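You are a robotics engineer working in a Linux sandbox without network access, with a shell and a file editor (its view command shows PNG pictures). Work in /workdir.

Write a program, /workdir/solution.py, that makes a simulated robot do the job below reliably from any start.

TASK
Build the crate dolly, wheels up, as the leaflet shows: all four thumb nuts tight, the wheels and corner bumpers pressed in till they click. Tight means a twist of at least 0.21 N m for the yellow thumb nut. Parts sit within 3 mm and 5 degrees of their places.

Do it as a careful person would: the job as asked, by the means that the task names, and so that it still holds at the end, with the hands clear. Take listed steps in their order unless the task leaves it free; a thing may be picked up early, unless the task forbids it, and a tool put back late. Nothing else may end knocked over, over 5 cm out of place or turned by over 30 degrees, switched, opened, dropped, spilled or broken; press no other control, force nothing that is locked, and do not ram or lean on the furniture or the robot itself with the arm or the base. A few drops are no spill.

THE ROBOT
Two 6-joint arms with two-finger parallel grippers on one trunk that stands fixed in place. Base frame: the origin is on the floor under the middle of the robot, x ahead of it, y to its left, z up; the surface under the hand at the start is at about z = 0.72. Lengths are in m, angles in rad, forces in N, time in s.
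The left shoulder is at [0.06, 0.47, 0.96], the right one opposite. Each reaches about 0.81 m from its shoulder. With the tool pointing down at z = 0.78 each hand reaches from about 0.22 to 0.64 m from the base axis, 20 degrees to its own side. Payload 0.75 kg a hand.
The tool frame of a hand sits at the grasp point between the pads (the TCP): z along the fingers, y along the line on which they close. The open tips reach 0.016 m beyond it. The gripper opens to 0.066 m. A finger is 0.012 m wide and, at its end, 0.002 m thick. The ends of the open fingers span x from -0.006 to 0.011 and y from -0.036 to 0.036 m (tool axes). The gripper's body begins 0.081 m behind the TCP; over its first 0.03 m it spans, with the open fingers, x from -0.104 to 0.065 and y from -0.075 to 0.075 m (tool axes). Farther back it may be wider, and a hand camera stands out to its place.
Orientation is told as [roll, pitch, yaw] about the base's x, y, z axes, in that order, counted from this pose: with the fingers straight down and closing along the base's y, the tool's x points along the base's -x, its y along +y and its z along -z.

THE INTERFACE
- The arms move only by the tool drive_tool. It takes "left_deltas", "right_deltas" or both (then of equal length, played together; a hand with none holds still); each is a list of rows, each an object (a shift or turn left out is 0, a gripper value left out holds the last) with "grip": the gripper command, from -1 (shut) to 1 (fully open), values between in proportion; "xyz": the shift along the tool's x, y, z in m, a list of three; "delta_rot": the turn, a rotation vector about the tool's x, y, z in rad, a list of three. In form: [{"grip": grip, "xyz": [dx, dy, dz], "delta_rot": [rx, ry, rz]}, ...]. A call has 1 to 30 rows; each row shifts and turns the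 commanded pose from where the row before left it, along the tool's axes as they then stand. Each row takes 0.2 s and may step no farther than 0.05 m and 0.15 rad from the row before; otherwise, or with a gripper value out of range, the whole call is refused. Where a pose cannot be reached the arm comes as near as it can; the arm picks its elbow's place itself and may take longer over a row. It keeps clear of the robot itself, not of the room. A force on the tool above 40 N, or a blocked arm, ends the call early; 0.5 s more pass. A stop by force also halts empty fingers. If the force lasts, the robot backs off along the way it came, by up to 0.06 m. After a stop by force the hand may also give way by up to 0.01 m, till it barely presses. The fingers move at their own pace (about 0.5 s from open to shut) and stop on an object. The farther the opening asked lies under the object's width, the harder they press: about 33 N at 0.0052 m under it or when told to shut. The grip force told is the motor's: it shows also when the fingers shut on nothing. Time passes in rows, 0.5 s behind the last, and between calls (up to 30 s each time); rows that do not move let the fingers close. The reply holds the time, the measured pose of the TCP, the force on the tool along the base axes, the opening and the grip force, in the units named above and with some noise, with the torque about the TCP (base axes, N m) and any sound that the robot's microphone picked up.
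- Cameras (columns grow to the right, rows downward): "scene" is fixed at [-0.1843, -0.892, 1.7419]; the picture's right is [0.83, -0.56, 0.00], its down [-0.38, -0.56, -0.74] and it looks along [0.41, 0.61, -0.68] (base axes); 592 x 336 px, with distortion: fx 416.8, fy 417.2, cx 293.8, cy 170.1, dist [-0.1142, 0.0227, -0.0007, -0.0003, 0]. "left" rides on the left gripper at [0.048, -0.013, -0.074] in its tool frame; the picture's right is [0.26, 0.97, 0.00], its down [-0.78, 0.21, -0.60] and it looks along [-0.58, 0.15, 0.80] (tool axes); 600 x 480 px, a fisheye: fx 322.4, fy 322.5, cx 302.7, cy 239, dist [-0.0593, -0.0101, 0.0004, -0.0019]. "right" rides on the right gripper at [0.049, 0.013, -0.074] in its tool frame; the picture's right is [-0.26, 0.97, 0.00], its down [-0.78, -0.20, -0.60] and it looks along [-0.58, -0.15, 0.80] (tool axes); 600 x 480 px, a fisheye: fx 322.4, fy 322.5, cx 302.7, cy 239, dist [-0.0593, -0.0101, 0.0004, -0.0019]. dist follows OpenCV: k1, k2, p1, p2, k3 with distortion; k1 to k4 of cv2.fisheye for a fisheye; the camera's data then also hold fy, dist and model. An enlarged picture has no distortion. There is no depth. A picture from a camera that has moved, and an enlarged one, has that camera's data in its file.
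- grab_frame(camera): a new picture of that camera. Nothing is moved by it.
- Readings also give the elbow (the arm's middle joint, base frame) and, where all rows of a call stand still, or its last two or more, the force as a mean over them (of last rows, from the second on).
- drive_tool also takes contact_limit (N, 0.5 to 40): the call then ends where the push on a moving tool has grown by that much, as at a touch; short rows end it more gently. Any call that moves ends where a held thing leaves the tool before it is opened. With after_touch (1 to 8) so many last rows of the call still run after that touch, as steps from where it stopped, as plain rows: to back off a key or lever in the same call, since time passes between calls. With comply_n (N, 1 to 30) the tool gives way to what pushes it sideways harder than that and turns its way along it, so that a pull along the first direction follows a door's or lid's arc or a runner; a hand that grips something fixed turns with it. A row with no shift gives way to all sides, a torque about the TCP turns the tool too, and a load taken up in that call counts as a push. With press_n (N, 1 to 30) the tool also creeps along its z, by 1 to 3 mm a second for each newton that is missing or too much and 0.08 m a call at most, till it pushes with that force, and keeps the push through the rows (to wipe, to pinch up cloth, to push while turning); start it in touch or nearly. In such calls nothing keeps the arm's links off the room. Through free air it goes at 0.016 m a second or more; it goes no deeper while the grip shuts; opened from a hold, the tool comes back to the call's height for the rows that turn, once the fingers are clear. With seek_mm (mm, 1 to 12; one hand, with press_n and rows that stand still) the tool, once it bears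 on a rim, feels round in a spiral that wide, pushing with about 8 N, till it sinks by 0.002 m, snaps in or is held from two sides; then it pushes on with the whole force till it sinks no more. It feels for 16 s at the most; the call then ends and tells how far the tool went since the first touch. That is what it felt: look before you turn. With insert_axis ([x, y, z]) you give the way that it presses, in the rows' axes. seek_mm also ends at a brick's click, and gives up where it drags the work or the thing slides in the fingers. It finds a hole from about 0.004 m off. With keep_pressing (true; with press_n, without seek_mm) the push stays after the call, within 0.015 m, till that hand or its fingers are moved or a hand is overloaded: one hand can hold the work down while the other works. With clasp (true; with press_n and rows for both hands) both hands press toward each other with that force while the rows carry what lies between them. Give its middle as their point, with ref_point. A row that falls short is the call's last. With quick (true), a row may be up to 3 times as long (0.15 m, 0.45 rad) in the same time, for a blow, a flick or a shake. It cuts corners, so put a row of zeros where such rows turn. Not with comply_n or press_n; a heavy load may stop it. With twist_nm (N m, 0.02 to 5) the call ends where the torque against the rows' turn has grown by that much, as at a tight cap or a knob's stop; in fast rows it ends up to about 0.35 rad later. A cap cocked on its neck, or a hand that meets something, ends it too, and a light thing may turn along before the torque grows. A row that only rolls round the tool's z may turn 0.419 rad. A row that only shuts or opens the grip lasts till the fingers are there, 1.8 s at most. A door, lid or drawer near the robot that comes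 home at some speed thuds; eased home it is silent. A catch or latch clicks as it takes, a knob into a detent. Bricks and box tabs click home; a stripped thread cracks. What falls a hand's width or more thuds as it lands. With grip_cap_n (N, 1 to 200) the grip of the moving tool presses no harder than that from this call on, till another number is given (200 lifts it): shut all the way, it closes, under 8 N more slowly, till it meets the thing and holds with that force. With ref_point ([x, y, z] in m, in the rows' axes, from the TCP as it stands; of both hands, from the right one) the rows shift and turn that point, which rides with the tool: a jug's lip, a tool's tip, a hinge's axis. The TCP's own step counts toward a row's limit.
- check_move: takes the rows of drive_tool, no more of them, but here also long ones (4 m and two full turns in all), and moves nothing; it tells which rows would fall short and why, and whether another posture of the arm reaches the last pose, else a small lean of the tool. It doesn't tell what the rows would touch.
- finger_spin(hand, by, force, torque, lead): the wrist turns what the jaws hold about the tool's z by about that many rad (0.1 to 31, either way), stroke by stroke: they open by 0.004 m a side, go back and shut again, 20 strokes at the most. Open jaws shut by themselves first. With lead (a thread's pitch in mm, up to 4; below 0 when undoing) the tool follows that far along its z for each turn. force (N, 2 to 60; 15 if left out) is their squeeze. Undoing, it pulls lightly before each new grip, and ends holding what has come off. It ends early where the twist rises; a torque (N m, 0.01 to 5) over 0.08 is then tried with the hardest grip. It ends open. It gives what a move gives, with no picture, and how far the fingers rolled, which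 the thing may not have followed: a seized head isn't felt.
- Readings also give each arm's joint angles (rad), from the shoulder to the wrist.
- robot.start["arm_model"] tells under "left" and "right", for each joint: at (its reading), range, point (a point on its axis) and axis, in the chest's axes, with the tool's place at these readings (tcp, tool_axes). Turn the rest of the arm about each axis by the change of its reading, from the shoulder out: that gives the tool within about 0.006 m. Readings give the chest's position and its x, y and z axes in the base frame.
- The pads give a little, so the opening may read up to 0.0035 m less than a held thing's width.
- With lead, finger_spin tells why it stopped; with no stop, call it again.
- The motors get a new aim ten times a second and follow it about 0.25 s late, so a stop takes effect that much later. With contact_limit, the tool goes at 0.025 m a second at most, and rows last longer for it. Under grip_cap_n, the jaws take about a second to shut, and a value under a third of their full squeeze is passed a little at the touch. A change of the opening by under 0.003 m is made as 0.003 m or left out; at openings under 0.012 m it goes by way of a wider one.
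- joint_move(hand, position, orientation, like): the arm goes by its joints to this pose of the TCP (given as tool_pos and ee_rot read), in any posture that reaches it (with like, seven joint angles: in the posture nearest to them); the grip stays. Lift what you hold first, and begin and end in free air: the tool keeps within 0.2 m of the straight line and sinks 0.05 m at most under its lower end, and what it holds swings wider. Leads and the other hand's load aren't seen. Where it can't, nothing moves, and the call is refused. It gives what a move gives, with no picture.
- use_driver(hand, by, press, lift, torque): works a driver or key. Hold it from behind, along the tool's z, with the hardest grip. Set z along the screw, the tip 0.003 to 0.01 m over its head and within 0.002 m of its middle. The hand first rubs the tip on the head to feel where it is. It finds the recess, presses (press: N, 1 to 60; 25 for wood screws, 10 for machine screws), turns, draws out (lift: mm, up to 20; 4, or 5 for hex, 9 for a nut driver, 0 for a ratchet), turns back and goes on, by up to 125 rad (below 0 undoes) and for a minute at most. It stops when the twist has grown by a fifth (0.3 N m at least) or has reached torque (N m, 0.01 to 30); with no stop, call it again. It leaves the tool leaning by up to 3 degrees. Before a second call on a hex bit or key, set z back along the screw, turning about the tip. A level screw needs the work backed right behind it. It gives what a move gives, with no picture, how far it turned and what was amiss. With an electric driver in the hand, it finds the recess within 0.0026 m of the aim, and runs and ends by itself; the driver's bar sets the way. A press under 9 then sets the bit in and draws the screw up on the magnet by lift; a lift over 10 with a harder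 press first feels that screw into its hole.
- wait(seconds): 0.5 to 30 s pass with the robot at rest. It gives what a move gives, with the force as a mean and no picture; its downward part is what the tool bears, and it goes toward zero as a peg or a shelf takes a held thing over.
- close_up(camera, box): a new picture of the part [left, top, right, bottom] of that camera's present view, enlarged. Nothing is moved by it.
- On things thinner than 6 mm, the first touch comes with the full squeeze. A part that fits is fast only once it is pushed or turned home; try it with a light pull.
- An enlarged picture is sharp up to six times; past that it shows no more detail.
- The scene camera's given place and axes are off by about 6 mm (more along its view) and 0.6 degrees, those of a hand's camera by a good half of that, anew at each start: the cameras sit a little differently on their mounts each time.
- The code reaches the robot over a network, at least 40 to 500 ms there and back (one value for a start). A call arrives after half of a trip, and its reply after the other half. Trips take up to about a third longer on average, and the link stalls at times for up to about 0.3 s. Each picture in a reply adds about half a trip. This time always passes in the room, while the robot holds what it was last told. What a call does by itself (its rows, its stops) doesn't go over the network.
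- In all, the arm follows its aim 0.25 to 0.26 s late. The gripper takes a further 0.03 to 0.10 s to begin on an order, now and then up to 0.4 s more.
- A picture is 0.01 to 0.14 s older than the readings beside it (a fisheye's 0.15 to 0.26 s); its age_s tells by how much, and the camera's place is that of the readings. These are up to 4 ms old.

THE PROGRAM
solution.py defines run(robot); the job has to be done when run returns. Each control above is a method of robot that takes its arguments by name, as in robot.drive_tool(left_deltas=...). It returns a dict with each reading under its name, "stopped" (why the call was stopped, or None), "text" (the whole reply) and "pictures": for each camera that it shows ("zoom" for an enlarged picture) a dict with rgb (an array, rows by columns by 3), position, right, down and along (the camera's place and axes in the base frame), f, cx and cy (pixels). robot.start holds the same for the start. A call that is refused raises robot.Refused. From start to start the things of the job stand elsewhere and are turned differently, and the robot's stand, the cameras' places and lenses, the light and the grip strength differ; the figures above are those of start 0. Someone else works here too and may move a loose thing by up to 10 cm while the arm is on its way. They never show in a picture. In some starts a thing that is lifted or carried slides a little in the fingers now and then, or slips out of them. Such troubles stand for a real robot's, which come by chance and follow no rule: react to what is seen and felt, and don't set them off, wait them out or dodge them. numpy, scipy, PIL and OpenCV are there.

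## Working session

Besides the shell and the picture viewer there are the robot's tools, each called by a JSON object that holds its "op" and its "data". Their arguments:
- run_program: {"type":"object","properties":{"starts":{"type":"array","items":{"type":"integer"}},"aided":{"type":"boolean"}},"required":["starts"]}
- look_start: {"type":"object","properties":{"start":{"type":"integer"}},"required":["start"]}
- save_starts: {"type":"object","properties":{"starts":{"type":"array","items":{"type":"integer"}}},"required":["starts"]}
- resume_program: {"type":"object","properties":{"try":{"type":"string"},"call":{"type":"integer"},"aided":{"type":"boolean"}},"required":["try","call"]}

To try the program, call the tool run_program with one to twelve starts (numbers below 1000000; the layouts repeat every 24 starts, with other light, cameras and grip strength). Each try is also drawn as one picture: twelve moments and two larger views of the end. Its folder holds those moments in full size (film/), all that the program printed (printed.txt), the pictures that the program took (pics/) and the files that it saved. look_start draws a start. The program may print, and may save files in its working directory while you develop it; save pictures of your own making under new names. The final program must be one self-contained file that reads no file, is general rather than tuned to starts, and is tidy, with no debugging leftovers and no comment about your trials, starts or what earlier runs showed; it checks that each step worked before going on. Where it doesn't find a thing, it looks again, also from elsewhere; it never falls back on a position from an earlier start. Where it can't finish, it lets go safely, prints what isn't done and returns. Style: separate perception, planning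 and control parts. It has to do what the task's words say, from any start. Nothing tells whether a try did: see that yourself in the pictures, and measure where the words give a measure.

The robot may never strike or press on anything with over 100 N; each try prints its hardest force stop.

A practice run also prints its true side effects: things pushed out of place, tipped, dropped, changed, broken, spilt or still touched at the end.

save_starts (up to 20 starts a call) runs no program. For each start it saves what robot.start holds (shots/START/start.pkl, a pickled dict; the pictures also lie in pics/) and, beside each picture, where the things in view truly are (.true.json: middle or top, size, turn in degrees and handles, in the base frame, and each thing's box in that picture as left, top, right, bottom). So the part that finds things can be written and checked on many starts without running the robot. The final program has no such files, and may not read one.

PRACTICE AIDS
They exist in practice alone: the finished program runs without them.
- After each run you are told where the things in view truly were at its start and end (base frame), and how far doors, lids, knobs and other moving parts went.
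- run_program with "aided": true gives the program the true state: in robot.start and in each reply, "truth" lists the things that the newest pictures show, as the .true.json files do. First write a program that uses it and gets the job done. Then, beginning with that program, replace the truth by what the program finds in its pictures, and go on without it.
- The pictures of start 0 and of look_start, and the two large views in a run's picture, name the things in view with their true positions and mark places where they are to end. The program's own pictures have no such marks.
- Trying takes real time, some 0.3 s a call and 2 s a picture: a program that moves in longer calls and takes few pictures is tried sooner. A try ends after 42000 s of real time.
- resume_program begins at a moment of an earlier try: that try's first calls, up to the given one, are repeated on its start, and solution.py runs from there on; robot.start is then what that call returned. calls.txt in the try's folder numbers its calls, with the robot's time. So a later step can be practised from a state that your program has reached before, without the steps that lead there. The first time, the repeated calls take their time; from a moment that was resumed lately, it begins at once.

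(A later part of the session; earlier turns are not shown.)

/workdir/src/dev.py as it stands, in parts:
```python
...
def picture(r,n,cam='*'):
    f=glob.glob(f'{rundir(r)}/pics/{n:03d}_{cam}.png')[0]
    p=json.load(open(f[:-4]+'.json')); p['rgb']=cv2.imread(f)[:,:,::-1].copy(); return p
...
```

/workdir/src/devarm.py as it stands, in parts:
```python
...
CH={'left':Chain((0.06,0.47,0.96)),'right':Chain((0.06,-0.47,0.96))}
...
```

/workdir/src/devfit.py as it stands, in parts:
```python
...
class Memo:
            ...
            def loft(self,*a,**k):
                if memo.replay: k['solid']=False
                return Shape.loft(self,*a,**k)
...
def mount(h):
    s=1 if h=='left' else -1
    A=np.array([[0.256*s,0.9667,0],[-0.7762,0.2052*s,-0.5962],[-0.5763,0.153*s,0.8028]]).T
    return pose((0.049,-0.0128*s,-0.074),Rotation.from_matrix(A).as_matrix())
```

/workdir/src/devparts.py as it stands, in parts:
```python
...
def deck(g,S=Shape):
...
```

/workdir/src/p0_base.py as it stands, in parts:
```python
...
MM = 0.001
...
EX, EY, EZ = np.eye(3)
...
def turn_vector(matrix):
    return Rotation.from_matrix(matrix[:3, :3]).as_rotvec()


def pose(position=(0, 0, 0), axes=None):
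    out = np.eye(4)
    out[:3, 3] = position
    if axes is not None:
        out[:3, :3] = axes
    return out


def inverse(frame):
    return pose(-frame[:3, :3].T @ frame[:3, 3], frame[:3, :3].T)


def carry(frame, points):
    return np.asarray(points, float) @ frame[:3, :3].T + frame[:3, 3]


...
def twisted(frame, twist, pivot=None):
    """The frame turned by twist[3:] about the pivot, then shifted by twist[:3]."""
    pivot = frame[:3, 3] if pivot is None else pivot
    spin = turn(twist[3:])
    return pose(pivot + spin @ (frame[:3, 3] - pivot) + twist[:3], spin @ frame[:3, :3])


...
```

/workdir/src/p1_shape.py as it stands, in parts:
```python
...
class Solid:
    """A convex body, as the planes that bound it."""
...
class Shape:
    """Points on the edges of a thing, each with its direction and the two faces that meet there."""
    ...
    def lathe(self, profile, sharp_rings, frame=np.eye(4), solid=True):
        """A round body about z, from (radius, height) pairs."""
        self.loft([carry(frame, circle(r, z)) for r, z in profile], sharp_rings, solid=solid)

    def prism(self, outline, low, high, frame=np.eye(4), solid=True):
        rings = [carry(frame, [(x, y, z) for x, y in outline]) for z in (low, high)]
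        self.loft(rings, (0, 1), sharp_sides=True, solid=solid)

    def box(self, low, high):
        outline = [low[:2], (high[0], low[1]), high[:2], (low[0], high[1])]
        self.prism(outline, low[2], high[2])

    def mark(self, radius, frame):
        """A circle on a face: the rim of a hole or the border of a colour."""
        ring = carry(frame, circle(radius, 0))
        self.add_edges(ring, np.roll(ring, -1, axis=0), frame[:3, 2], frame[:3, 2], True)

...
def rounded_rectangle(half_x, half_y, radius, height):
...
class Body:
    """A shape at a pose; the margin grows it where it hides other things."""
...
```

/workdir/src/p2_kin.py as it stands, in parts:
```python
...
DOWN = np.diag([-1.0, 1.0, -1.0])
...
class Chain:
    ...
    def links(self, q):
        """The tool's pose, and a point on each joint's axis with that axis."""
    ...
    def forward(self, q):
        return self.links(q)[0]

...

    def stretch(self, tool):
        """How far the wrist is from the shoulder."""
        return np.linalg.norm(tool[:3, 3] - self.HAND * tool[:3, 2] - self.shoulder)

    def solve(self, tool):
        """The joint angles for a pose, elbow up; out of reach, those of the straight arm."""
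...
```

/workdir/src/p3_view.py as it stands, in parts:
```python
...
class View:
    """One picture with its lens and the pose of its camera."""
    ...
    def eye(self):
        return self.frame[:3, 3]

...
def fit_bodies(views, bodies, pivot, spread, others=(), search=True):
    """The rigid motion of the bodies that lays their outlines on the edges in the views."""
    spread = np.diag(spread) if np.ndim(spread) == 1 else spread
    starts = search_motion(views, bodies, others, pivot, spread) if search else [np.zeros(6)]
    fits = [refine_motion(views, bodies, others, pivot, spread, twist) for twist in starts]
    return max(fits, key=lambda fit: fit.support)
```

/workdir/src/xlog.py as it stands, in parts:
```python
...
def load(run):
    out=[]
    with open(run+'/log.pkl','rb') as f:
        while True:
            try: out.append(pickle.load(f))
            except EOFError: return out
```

```bash
cd /workdir; cat > src/p1b_kit.py <<'E'
from p0_base import *
from p1_shape import *
from p2_kin import *
# ======================================================================
# The kit and the hand: shapes and sizes
# ======================================================================

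TABLE_TOP = 0.720
MAT_THICKNESS, DECK_THICKNESS = 6 * MM, 16 * MM
MAT_TOP = TABLE_TOP + MAT_THICKNESS
ROW, STUD, PIN = 66 * MM, 72 * MM, 135 * MM
PEG_X, PEG_Y = 112 * MM, 187 * MM
DECK_HALF = np.array([125, 200]) * MM
STUD_HEIGHT, PEG_HEIGHT = 26 * MM, 12.8 * MM
BRACE_THICKNESS, PLATE_THICKNESS = 8 * MM, 3 * MM
AXLE_HEIGHT, CHEEK_HEIGHT = 34.5 * MM, 42 * MM
WHEEL_RADIUS, AXLE_REACH = 25 * MM, 19 * MM
NUT_HEIGHT, BUMPER_HEIGHT = 16 * MM, 21 * MM
TIP = 15.7 * MM
TIP_MIDDLE = 5 * MM
FULL_WIDTH = 66 * MM
CORNERS = [(sx, sy) for sx in (1, -1) for sy in (1, -1)]
Z_TO_X = np.array([[0.0, 0, 1], [1, 0, 0], [0, 1, 0]])


def millimetres(values):
    return np.array(values, float) * MM


def deck_shape():
    """Origin in the middle of the face that carries the studs; y along the rows."""
    shape = Shape(step=1.5 * MM)
    shape.loft([rounded_rectangle(*(DECK_HALF - inset), 16 * MM - inset, z)
                for inset, z in millimetres([(0, -12), (0, -1.3), (1.3, 0)])], (0,))
    for x in (-28, 0, 28):
        shape.box(millimetres((x - 1, -180, 0)), millimetres((x + 1, 180, 4)))
    shape.step = 0.7 * MM
    for sx, sy in CORNERS:
        for x, y, radius, height, chamfer in ((ROW, STUD, 3.8 * MM, STUD_HEIGHT, 0.7 * MM),
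                                              (ROW, PIN, 3.75 * MM, 12.4 * MM, 1.05 * MM),
                                              (PEG_X, PEG_Y, 5.7 * MM, PEG_HEIGHT, 1.2 * MM)):
            shape.lathe([(radius, 0), (radius, height - chamfer), (radius - chamfer, height)],
                        (2,), pose((sx * x, sy * y, 0)))
    return shape


def mat_shape():
    """Origin in the middle of its top."""
    shape = Shape(step=2 * MM)
    shape.box(np.r_[-MAT_HALF, -MAT_THICKNESS], np.r_[MAT_HALF, 0])
    return shape


def brace_shape():
    """Origin in the middle of the underside; y along it."""
    shape = Shape()
    shape.box(millimetres((-19.9, -155, 0)), millimetres((19.9, 155, 8)))
    for y in (-PIN, -STUD, STUD, PIN):
        shape.mark(4.2 * MM, pose((0, y, BRACE_THICKNESS)))
    return shape


def fork_shape():
    """Origin under the hole between the cheeks; the tail points along -y."""
    shape = Shape()
    shape.box(millimetres((-16.3, -76.8, 0)), millimetres((16.3, 19.6, 3)))
    for y in (0, STUD - PIN):
        shape.mark(4.7 * MM, pose((0, y, PLATE_THICKNESS)))
    half = millimetres([(19.6, 3), (13.2, 30.5), (11.8, 42), (6.2, 42), (4.2, 39.5), (4.2, 30.5)])
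    for x in millimetres((-16.3, 13.5)):
        shape.prism([*half, *(half[::-1] * (-1, 1))], 0, 2.8 * MM, pose((x, 0, 0), Z_TO_X), solid=False)
        for piece in (half[1:], half[1:] * (-1, 1), [*half[:2], *(half[:2] * (-1, 1))]):
            shape.solids.append(Solid([(x + t, y, z) for y, z in piece for t in (0, 2.8 * MM)]))
    return shape


def nut_shape():
    """Origin in the middle of the underside."""
    shape = Shape()
    shape.lathe(millimetres([(14.8, 0), (14.8, 15.4), (14.2, 16)]), (0,))
    shape.mark(4.4 * MM, pose((0, 0, NUT_HEIGHT)))
    return shape


def wheel_shape():
    """Origin in the middle; z along the axle."""
    shape = Shape()
    shoulder = [(21.9, 10.1), (23.45, 9.7), (24.6, 8.55), (25, 7)]
    shape.lathe(millimetres([(r, -z) for r, z in shoulder] + shoulder[::-1]), ())
    shape.lathe(millimetres([(8, -12.1), (8, 12.1)]), (0, 1))
    shape.lathe(millimetres([(3, -19), (3.9, -18.1), (3.9, 18.1), (3, 19)]), (0, 3))
    shape.mark(18 * MM, pose((0, 0, 10.1 * MM)))
    shape.mark(18 * MM, pose((0, 0, -10.1 * MM), DOWN))
    return shape


def bumper_shape():
    """Origin in the middle of the underside."""
    shape = Shape()
    shape.lathe(millimetres([(18, 0), (18, 17.5), (15, 21)]), (0, 2))
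    return shape


def finger_shape(side):
    """In the tool's axes, with the jaws shut."""
    def section(back, front, inner, outer, z):
        ring = millimetres([(back, inner, z), (front, inner, z), (front, outer, z), (back, outer, z)])
        return ring if side > 0 else (ring * (1, -1, 1))[::-1]

    shape = Shape()
    knuckle = section(-18, 20.2, 4.8, 23.3, -35)
    shape.loft([knuckle, section(0.2, 10, -0.1, 1.8, 15.7)], ())
    shape.edges = shape.edges[shape.edges[:, 2] > -34.9 * MM]
    shape.solids.append(Solid([knuckle, section(-29, 24, 7, 34, -64)]))
    shape.solids.append(Solid([section(15, 22, 4.5, 27, -38), section(15, 29, 6, 34, -48),
                               section(15, 29, 7, 34, -64)]))
    return shape


MAT_HALF = np.array([172, 420]) * MM
SHAPES = {"deck": deck_shape(), "mat": mat_shape(), "brace": brace_shape(), "fork": fork_shape(),
          "nut": nut_shape(), "wheel": wheel_shape(), "bumper": bumper_shape()}
FINGERS = {side: finger_shape(side) for side in (1, -1)}


def finger_bodies(tool, width, margin):
    return [Body(FINGERS[side], tool @ pose((0, side * width / 2, 0)), margin) for side in (1, -1)]
E
cat > src/p4_belief.py <<'E'
from p0_base import *
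from p2_kin import *
from p1b_kit import *
from p3_view import *
# ======================================================================
# Perception: where the hands, the mat and the deck truly are
# ======================================================================

class Belief:
    """A Kalman filter over the errors of both arms' readings and the poses of the mat and deck.

    An arm's error is an offset of each joint, a give in proportion to its load,
    and a small rest that is forgotten as the joint moves on.
    """

    OFFSET = np.array([15, 15, 25, 25, 30, 25]) * 1e-3
    GIVE = np.array([0, 15, 15, 15, 15, 0]) * 1e-3
    REST = np.array([1.5, 1.5, 2, 2.5, 2.5, 2.5]) * 1e-3
    MEMORY = 0.4

    def __init__(self, chains):
        self.chains = chains
        self.slots = {"left": slice(0, 18), "right": slice(18, 36), "mat": slice(36, 42), "deck": slice(42, 48)}
        self.errors = {side: np.zeros((3, 6)) for side in chains}
        self.angles = {}
        self.frames = {}
        self.covariance = np.diag(np.r_[np.tile(np.r_[self.OFFSET, self.GIVE, self.REST], 2), np.zeros(12)] ** 2)

    def weights(self, side, q):
        return np.array([np.ones(6), self.chains[side].loads(q), np.ones(6)])

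    def error(self, side, q):
        return (self.errors[side] * self.weights(side, q)).sum(0)

    def true_tool(self, side, q):
        return self.chains[side].forward(q + self.error(side, q))

    def reading_for(self, side, tool):
        """The joint readings at which the tool truly has this pose."""
        q = self.chains[side].solve(tool)
        return q - self.error(side, q)

    def follow(self, side, q):
        """Forget the rest of the error as far as the arm has moved."""
        kept = np.exp(-np.linalg.norm(q - self.angles.get(side, q)) / self.MEMORY)
        self.angles[side] = q
        rest = np.arange(48)[self.slots[side]][12:]
        self.errors[side][2] *= kept
        self.covariance[rest] *= kept
        self.covariance[:, rest] *= kept
        self.covariance[rest, rest] += (1 - kept ** 2) * self.REST ** 2

    def place(self, name, frame, spread):
        slot = self.slots[name]
        self.frames[name] = frame
        self.covariance[slot] = self.covariance[:, slot] = 0
        self.loosen(name, spread)

    def loosen(self, name, spread):
        slot = self.slots[name]
        self.covariance[slot, slot] += np.diag(np.square(spread))

    def rates(self, side, name, pivot):
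        """How the thing seems to move about the pivot, to the hand's camera, with each unknown."""
        q = self.angles[side]
        _, points, axes = self.chains[side].links(q)
        joints = np.vstack([np.cross(axes, pivot - points).T, axes.T])
        rates = np.zeros((6, 48))
        rates[:, self.slots[side]] = -np.hstack([joints * w for w in self.weights(side, q)])
        if name:
            own = np.eye(6)
            own[:3, 3:] = np.cross(np.eye(3), pivot - self.frames[name][:3, 3]).T
            rates[:, self.slots[name]] = own
        return rates

    def spread(self, side, name, pivot):
        rates = self.rates(side, name, pivot)
        return rates @ self.covariance @ rates.T + np.diag([0.1 * MM] * 3 + [0.3e-3] * 3) ** 2

    def learn(self, side, name, pivot, fit):
        """Take in a fit that was made with spread() as its prior."""
        prior = self.spread(side, name, pivot)
        gain = self.covariance @ self.rates(side, name, pivot).T @ np.linalg.inv(prior)
        step = gain @ np.r_[carry(fit.motion, pivot) - pivot, turn_vector(fit.motion)]
        self.covariance -= gain @ (prior - fit.covariance) @ gain.T
        for key in self.errors:
            self.errors[key] += step[self.slots[key]].reshape(3, 6)
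        for key in self.frames:
            self.frames[key] = twisted(self.frames[key], step[self.slots[key]])
E
python3 - <<'E'
import re
s=open('/workdir/src/p2_kin.py').read()
s=s.replace('''    def stretch(self, tool):''','''    def loads(self, q):
        """Each joint's load from the arm's weight, as a share of what it bears held out level."""
        tool, points, axes = self.links(q)
        hand = points[3] + 0.1 * tool[:3, 2]
        moments = np.zeros((6, 3))
        moments[1:5] = 1.0 * (hand - points[1:5])
        moments[1:3] += 0.8 * ((points[2] + points[3]) / 2 - points[1:3])
        moments[1] += 0.8 * 0.7 * (points[2] - points[1])
        return (np.cross(moments, -EZ) * axes).sum(1) / (1, 1.24, 0.52, 0.1, 0.1, 1)

    def stretch(self, tool):''')
open('/workdir/src/p2_kin.py','w').write(s)
E
cat > tmp/c4.py <<'E'
import sys,pickle,time; sys.path.insert(0,'/workdir/src')
from dev import *
from p4_belief import *
from devarm import CH,toolpose
cv2.setNumThreads(1)
np.set_printoptions(precision=1,suppress=True,linewidth=200)
obs=pickle.load(open('/workdir/tmp/c1.pkl','rb'))
from devfit import mount
OFF={0:(0,0),5:(.1,.05),10:(.1,-.1),22:(.05,-.05)}
for st in map(int,sys.argv[1:]):
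    B=Belief(CH); o=OFF[st]
    B.place('deck',pose((.481+o[0],-.03+o[1],.742)),[.01,.01,.0003,.001,.001,.02])
    B.place('mat',pose((.4415+o[0],-.03+o[1],.726)),[.01,.01,.0003,.0005,.0005,.02])
    for ob in sorted([x for x in obs if x['st']==st],key=lambda x:(x['k']+10)%16):
        h=ob['h']; v=View(picture(f'009_start{st}',ob['n']))
        q=CH[h].solve(v.frame@inverse(mount(h))); B.follow(h,q); mt=inverse(ob['cal'])@mount(h)
        line=f"{h[0]}{ob['k']:2d}"
        for name in ('deck','mat'):
            T=B.true_tool(h,q); v.frame=T@mt; v.blockers=finger_bodies(T,.0659,3*MM)
            pivot=T[:3,3].copy(); S=B.spread(h,name,pivot)
            f=fit_bodies([v],[Body(SHAPES[name],B.frames[name])],pivot,np.linalg.cholesky(S),others=[Body(SHAPES['deck'],B.frames['deck'],3*MM)] if name=='mat' else [])
            z=np.r_[carry(f.motion,pivot)-pivot,turn_vector(f.motion)]
            line+=f" | {name} {f.support:.2f} {f.count:4d} {z*1000} chi {z@np.linalg.solve(S,z):.0f}"
            if f.count>30 and f.support>.3: B.learn(h,name,pivot,f)
        print(line)
    for h in CH: print(h,B.errors[h][:2]*1000)
    for n in B.frames: print(n,(B.frames[n][:3,3]-(*o,0))*1000,turn_vector(B.frames[n])*1000)
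E
export OPENBLAS_NUM_THREADS=1; time python3 tmp/c4.py 0; python3 tmp/c4.py 5 10 22 | grep -v '|'
```

```text
l 6 | deck 0.72  532 [ -3.1  -2.7  -2.9  16.1 -37.3  -6.7] chi 4 | mat 0.80  126 [-9.6 -4.7  0.7  0.4  0.9  8.3] chi 2
r 6 | deck 0.74  656 [ -0.1   3.3  -1.4 -13.6 -24.3  12.1] chi 2 | mat 0.73  107 [ 0.4 -0.3  0.5 -0.4  0.9  1.7] chi 2
l 7 | deck 0.56  519 [ 0.8 -0.6 -2.   1.7 -1.3  2.3] chi 6 | mat 0.64  105 [-0.2  2.   1.5 -0.5  4.8 -1.3] chi 21
r 7 | deck 0.53  665 [ 1.9  0.4 -2.2  1.8  1.5 -1.3] chi 10 | mat 0.37   65 [ 0.1 -0.1  0.1  1.7  1.7  0.7] chi 2
l 8 | deck 0.59  462 [-0.3 -0.5 -0.6  0.7 -4.1 -4.1] chi 4 | mat 0.73   92 [0.1 0.  0.3 0.4 2.4 0.7] chi 3
r 8 | deck 0.54  643 [ 0.  -0.  -0.4  0.5 -1.3  1.2] chi 1 | mat 0.57   57 [ 0.  -0.1  0.2 -1.1  1.  -0.5] chi 2
l 9 | deck 0.54  318 [-0.7 -1.7  3.6 -2.8 -2.3 -4.6] chi 14 | mat 0.63   70 [ 0.2 -0.   0.1  0.1 -0.3 -0.5] chi 1
r 9 | deck 0.59  286 [ 1.5  0.5 -0.5  3.1 -3.9 -0.3] chi 4 | mat 0.68   48 [ 0.5 -0.   0.  -0.3 -0.5  1.8] chi 4
l10 | deck 0.39  559 [ 1.2  1.9  2.   2.2 -1.6  1.7] chi 9 | mat 0.65  154 [ 0.4  0.   0.1  1.1 -0.6 -1.4] chi 3
r10 | deck 0.39  739 [ 0.6  1.2  2.9  7.  -1.1  2.6] chi 11 | mat 0.51  124 [ 0.1  0.3  0.4 -2.   1.6  0.2] chi 4
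l11 | deck 0.43  552 [ 1.1  0.4  1.5 -2.  -4.6 -1.6] chi 4 | mat 0.54  102 [ 0.1 -0.7 -1.3 -1.7  0.2  0.7] chi 17
r11 | deck 0.46  670 [ 0.3  0.6  2.6  2.2 -0.4 -2.7] chi 10 | mat 0.49   82 [-0.1  0.2  0.2 -0.4  0.5 -0.6] chi 1
l12 | deck 0.68  641 [ 1.2  1.6  1.  -0.1 -2.3  3.1] chi 6 | mat 0.58  133 [ 0.5  0.1 -0.9 -1.3 -1.  -0.8] chi 6
r12 | deck 0.69  807 [ 0.6 -1.  -0.2 -4.7  1.2 -5.5] chi 5 | mat 0.69  110 [ 0.   0.1  0.  -1.2 -0.2  0.1] chi 2
l13 | deck 0.72  523 [-1.9 -0.4 -0.4  1.8  4.6 -8.2] chi 8 | mat 0.86  126 [-0.  -0.3 -0.1  0.4 -0.2  0.6] chi 1
r13 | deck 0.69  640 [-1.2  1.1  0.7  3.6 -1.   5.6] chi 7 | mat 0.91   76 [ 0.   0.  -0.2 -0.1 -0.7 -0.2] chi 1
l14 | deck 0.59  327 [-0.5 -1.5 -0.1 -4.1  0.2  0. ] chi 4 | mat 0.62  153 [ 0.2 -0.   0.3  0.   1.3 -0.4] chi 1
r14 | deck 0.62  422 [-1.3  0.6  0.1  1.1  3.  -0. ] chi 3 | mat 0.73  152 [ 0.2  0.  -0.1  1.   0.8  0. ] chi 1
l15 | deck 0.57  196 [-0.3  0.2 -0.7  1.5  1.3 -3.4] chi 2 | mat 0.78  203 [-0.3  0.   1.   0.3  2.4  1.5] chi 7
r15 | deck 0.60  386 [-0.1  0.7  0.1  2.5  0.5  2.2] chi 2 | mat 0.86  180 [-0.1 -0.1  0.2  0.5  1.3 -0.6] chi 2
l 0 | deck 0.69  195 [-0.4  0.   0.5 -0.9  1.3  1. ] chi 1 | mat 0.79  166 [ 0.2 -0.3 -0.3 -0.6  0.1  0. ] chi 2
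r 0 | deck 0.73  277 [-1.2 -0.3 -0.8 -2.   5.9 -0.6] chi 4 | mat 0.83  148 [ 0.1  0.1 -0.4  0.4 -0.2  0. ] chi 1
l 1 | deck 0.51  259 [-0.6 -0.2  0.3 -1.1  2.   0.2] chi 1 | mat 0.70  114 [ 0.6 -0.4 -0.4 -0.8 -1.5 -2.7] chi 10
r 1 | deck 0.41  345 [-1.   0.5  0.   1.6  3.4 -0.1] chi 3 | mat 0.57   94 [-0.2 -0.1  1.5 -2.  -1.1  0.9] chi 12
l 2 | deck 0.74   57 [ 0.2  0.9 -0.1  2.1 -0.6  1. ] chi 1 | mat 0.69   79 [ 0.7 -1.5 -0.8 -0.1 -0.4 -1.6] chi 7
r 2 | deck 0.64   94 [-1.  -1.1 -1.  -3.4  4.4  0.8] chi 4 | mat 0.78   75 [-0.1  0.1 -0.3  0.4  0.9 -1. ] chi 1
l 3 | deck 0.70  105 [-0.2  0.6 -0.4  1.9  2.3  0.5] chi 1 | mat 0.71   96 [ 0.3 -0.3 -0.2 -0.  -1.  -1.5] chi 1
r 3 | deck 0.62   96 [-1.4  0.2 -1.1 -0.4  6.5  1.8] chi 3 | mat 0.61  101 [-0.2  0.5 -0.3  0.2 -0.7 -0.9] chi 2
l 4 | deck 0.48  426 [ 0.2  0.8  0.2  1.1 -0.9 -0.7] chi 2 | mat 0.67  212 [ 0.1  0.3  0.7  1.7 -2.  -0.8] chi 8
r 4 | deck 0.53  472 [-0.5 -1.1 -0.1 -1.2  2.8 -1.3] chi 3 | mat 0.72  200 [ 0.1  0.2  0.3 -0.9 -1.3  0.9] chi 3
l 5 | deck 0.49  501 [ 0.2  0.8 -0.1  0.2  0.3  2.1] chi 2 | mat 0.67  180 [ 0.3 -0.3 -0.4  0.4 -2.  -1.1] chi 9
r 5 | deck 0.56  639 [-0.2 -0.7  0.5  0.7  1.  -2.2] chi 3 | mat 0.72  148 [ 0.2  0.  -0.1 -0.5 -1.3  1.2] chi 6
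left [[ 12.6 -12.3   5.2 -33.2  21.9   6.9]
 [  0.   10.7  -3.5   9.8  -1.3   0. ]]
right [[ -8.6  -0.9   7.6  20.5  10.2   2.2]
 [  0.   -1.5 -10.7   3.4  11.3   0. ]]
deck [476.9 -30.2 741.5] [ 0.  -3.6  5.6]
mat [436.7 -30.6 726.2] [0.1 0.5 5.1]
left [[-11.   -1.1 -10.8   7.4   6.5  -3.2]
 [  0.    1.8   5.4  13.9   9.7   0. ]]
right [[  5.1  -5.4   2.5 -32.6  30.5   4.9]
 [  0.    5.8  -3.5   3.5  -2.1   0. ]]
deck [477.7 -34.2 742. ] [ 0.5 -0.5 -4.6]
mat [437.7 -33.3 725.8] [ 0.1 -0.2 -4.1]
left [[  9.4  -6.9   8.5 -26.1  27.2  10.3]
 [  0.   -1.   -1.4   3.3   0.7   0. ]]
right [[-2.7 -8.9  7.5 22.2 21.6 32.1]
 [ 0.   4.5 -2.8 -0.6 -0.   0. ]]
deck [474.3 -28.8 742. ] [-0.9 -0.5  0.2]
mat [434.6 -30.1 725.7] [ 0.5 -0.4  1. ]
left [[ 13.9  -5.1  -0.1 -41.3 -24.5  38.6]
 [  0.    2.8  -3.3   8.4  10.8   0. ]]
right [[  4.4  -1.6   0.2  -4.6 -32.   32.4]
 [  0.    1.8  -7.    6.6   4.2   0. ]]
deck [487.1 -29.7 741.7] [ 0.3 -1.9  2.2]
mat [447.  -30.2 725.9] [ 0.1 -0.2  0.9]
real	0m5.345s
user	0m4.522s
sys	0m0.232s
```

```bash
cd /workdir && ls -la . src tmp | head -120
```

```text
.:
total 40
drwxr-xr-x  8 agent agent 4096 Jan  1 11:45 .
drwxr-xr-x 22 root  root  4096 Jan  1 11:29 ..
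drwxr-xr-x  2 agent agent 4096 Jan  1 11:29 pics
drwxr-xr-x 16 agent agent 4096 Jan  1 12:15 runs
drwxr-xr-x 26 agent agent 4096 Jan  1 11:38 shots
-rw-r--r--  1 agent agent  756 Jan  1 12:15 solution.py
drwxr-xr-x  3 agent agent 4096 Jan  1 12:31 src
drwxr-xr-x  3 agent agent 4096 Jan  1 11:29 start0
drwxr-xr-x  2 agent agent 4096 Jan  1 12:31 tmp

src:
total 76
drwxr-xr-x 3 agent agent  4096 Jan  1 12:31 .
drwxr-xr-x 8 agent agent  4096 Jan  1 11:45 ..
drwxr-xr-x 2 agent agent  4096 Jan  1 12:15 __pycache__
-rw-r--r-- 1 agent agent  1079 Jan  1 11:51 dev.py
-rw-r--r-- 1 agent agent  1978 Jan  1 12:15 devarm.py
-rw-r--r-- 1 agent agent  3831 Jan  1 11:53 devfit.py
-rw-r--r-- 1 agent agent  3841 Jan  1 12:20 devparts.py
-rw-r--r-- 1 agent agent  1804 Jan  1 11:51 p0_base.py
-rw-r--r-- 1 agent agent  5867 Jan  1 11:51 p1_shape.py
-rw-r--r-- 1 agent agent  5107 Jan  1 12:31 p1b_kit.py
-rw-r--r-- 1 agent agent  3303 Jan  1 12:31 p2_kin.py
-rw-r--r-- 1 agent agent 12893 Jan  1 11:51 p3_view.py
-rw-r--r-- 1 agent agent  3859 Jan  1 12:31 p4_belief.py
-rw-r--r-- 1 agent agent   872 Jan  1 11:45 xlog.py

tmp:
total 13600
drwxr-xr-x 2 agent agent    4096 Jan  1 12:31 .
drwxr-xr-x 8 agent agent    4096 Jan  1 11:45 ..
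-rw-r--r-- 1 agent agent    2523 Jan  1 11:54 G.pkl
-rw-r--r-- 1 agent agent    2363 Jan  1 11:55 G2.pkl
-rw-r--r-- 1 agent agent    2321 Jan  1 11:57 G3.pkl
-rw-r--r-- 1 agent agent    1054 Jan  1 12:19 G4.pkl
-rw-r--r-- 1 agent agent     817 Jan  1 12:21 P.pkl
-rw-r--r-- 1 agent agent 1925621 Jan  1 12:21 a.png
-rw-r--r-- 1 agent agent 2344083 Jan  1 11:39 b.png
-rw-r--r-- 1 agent agent   90130 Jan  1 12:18 c1.pkl
-rw-r--r-- 1 agent agent    1588 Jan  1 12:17 c1.py
-rw-r--r-- 1 agent agent     714 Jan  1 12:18 c2.py
-rw-r--r-- 1 agent agent    1444 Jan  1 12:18 c3.py
-rw-r--r-- 1 agent agent    1594 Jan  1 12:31 c4.py
-rw-r--r-- 1 agent agent     486 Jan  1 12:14 f1.py
-rw-r--r-- 1 agent agent     545 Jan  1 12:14 f2.py
-rw-r--r-- 1 agent agent     716 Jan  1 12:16 f3.py
-rw-r--r-- 1 agent agent     665 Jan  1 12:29 f4.py
-rw-r--r-- 1 agent agent    1338 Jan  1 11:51 g1.py
-rw-r--r-- 1 agent agent     602 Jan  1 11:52 g2.py
-rw-r--r-- 1 agent agent    1662 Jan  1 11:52 g3.py
-rw-r--r-- 1 agent agent    1886 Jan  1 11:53 g4.py
-rw-r--r-- 1 agent agent    1312 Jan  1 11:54 g5.py
-rw-r--r-- 1 agent agent    1486 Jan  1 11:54 g6.py
-rw-r--r-- 1 agent agent    1138 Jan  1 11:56 g7.py
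-rw-r--r-- 1 agent agent    2116 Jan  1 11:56 g8.py
-rw-r--r-- 1 agent agent    1060 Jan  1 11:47 mont.py
-rw-r--r-- 1 agent agent 3238569 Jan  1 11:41 o0.png
-rw-r--r-- 1 agent agent 3153094 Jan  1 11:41 o1.png
-rw-r--r-- 1 agent agent 3042790 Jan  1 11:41 o2.png
-rw-r--r-- 1 agent agent    1307 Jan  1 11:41 ortho.py
-rw-r--r-- 1 agent agent    1577 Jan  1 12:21 p1.pkl
-rw-r--r-- 1 agent agent    2255 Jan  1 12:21 p1.py
-rw-r--r-- 1 agent agent    1189 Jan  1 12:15 plot.py
-rw-r--r-- 1 agent agent     661 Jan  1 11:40 truth.py
```

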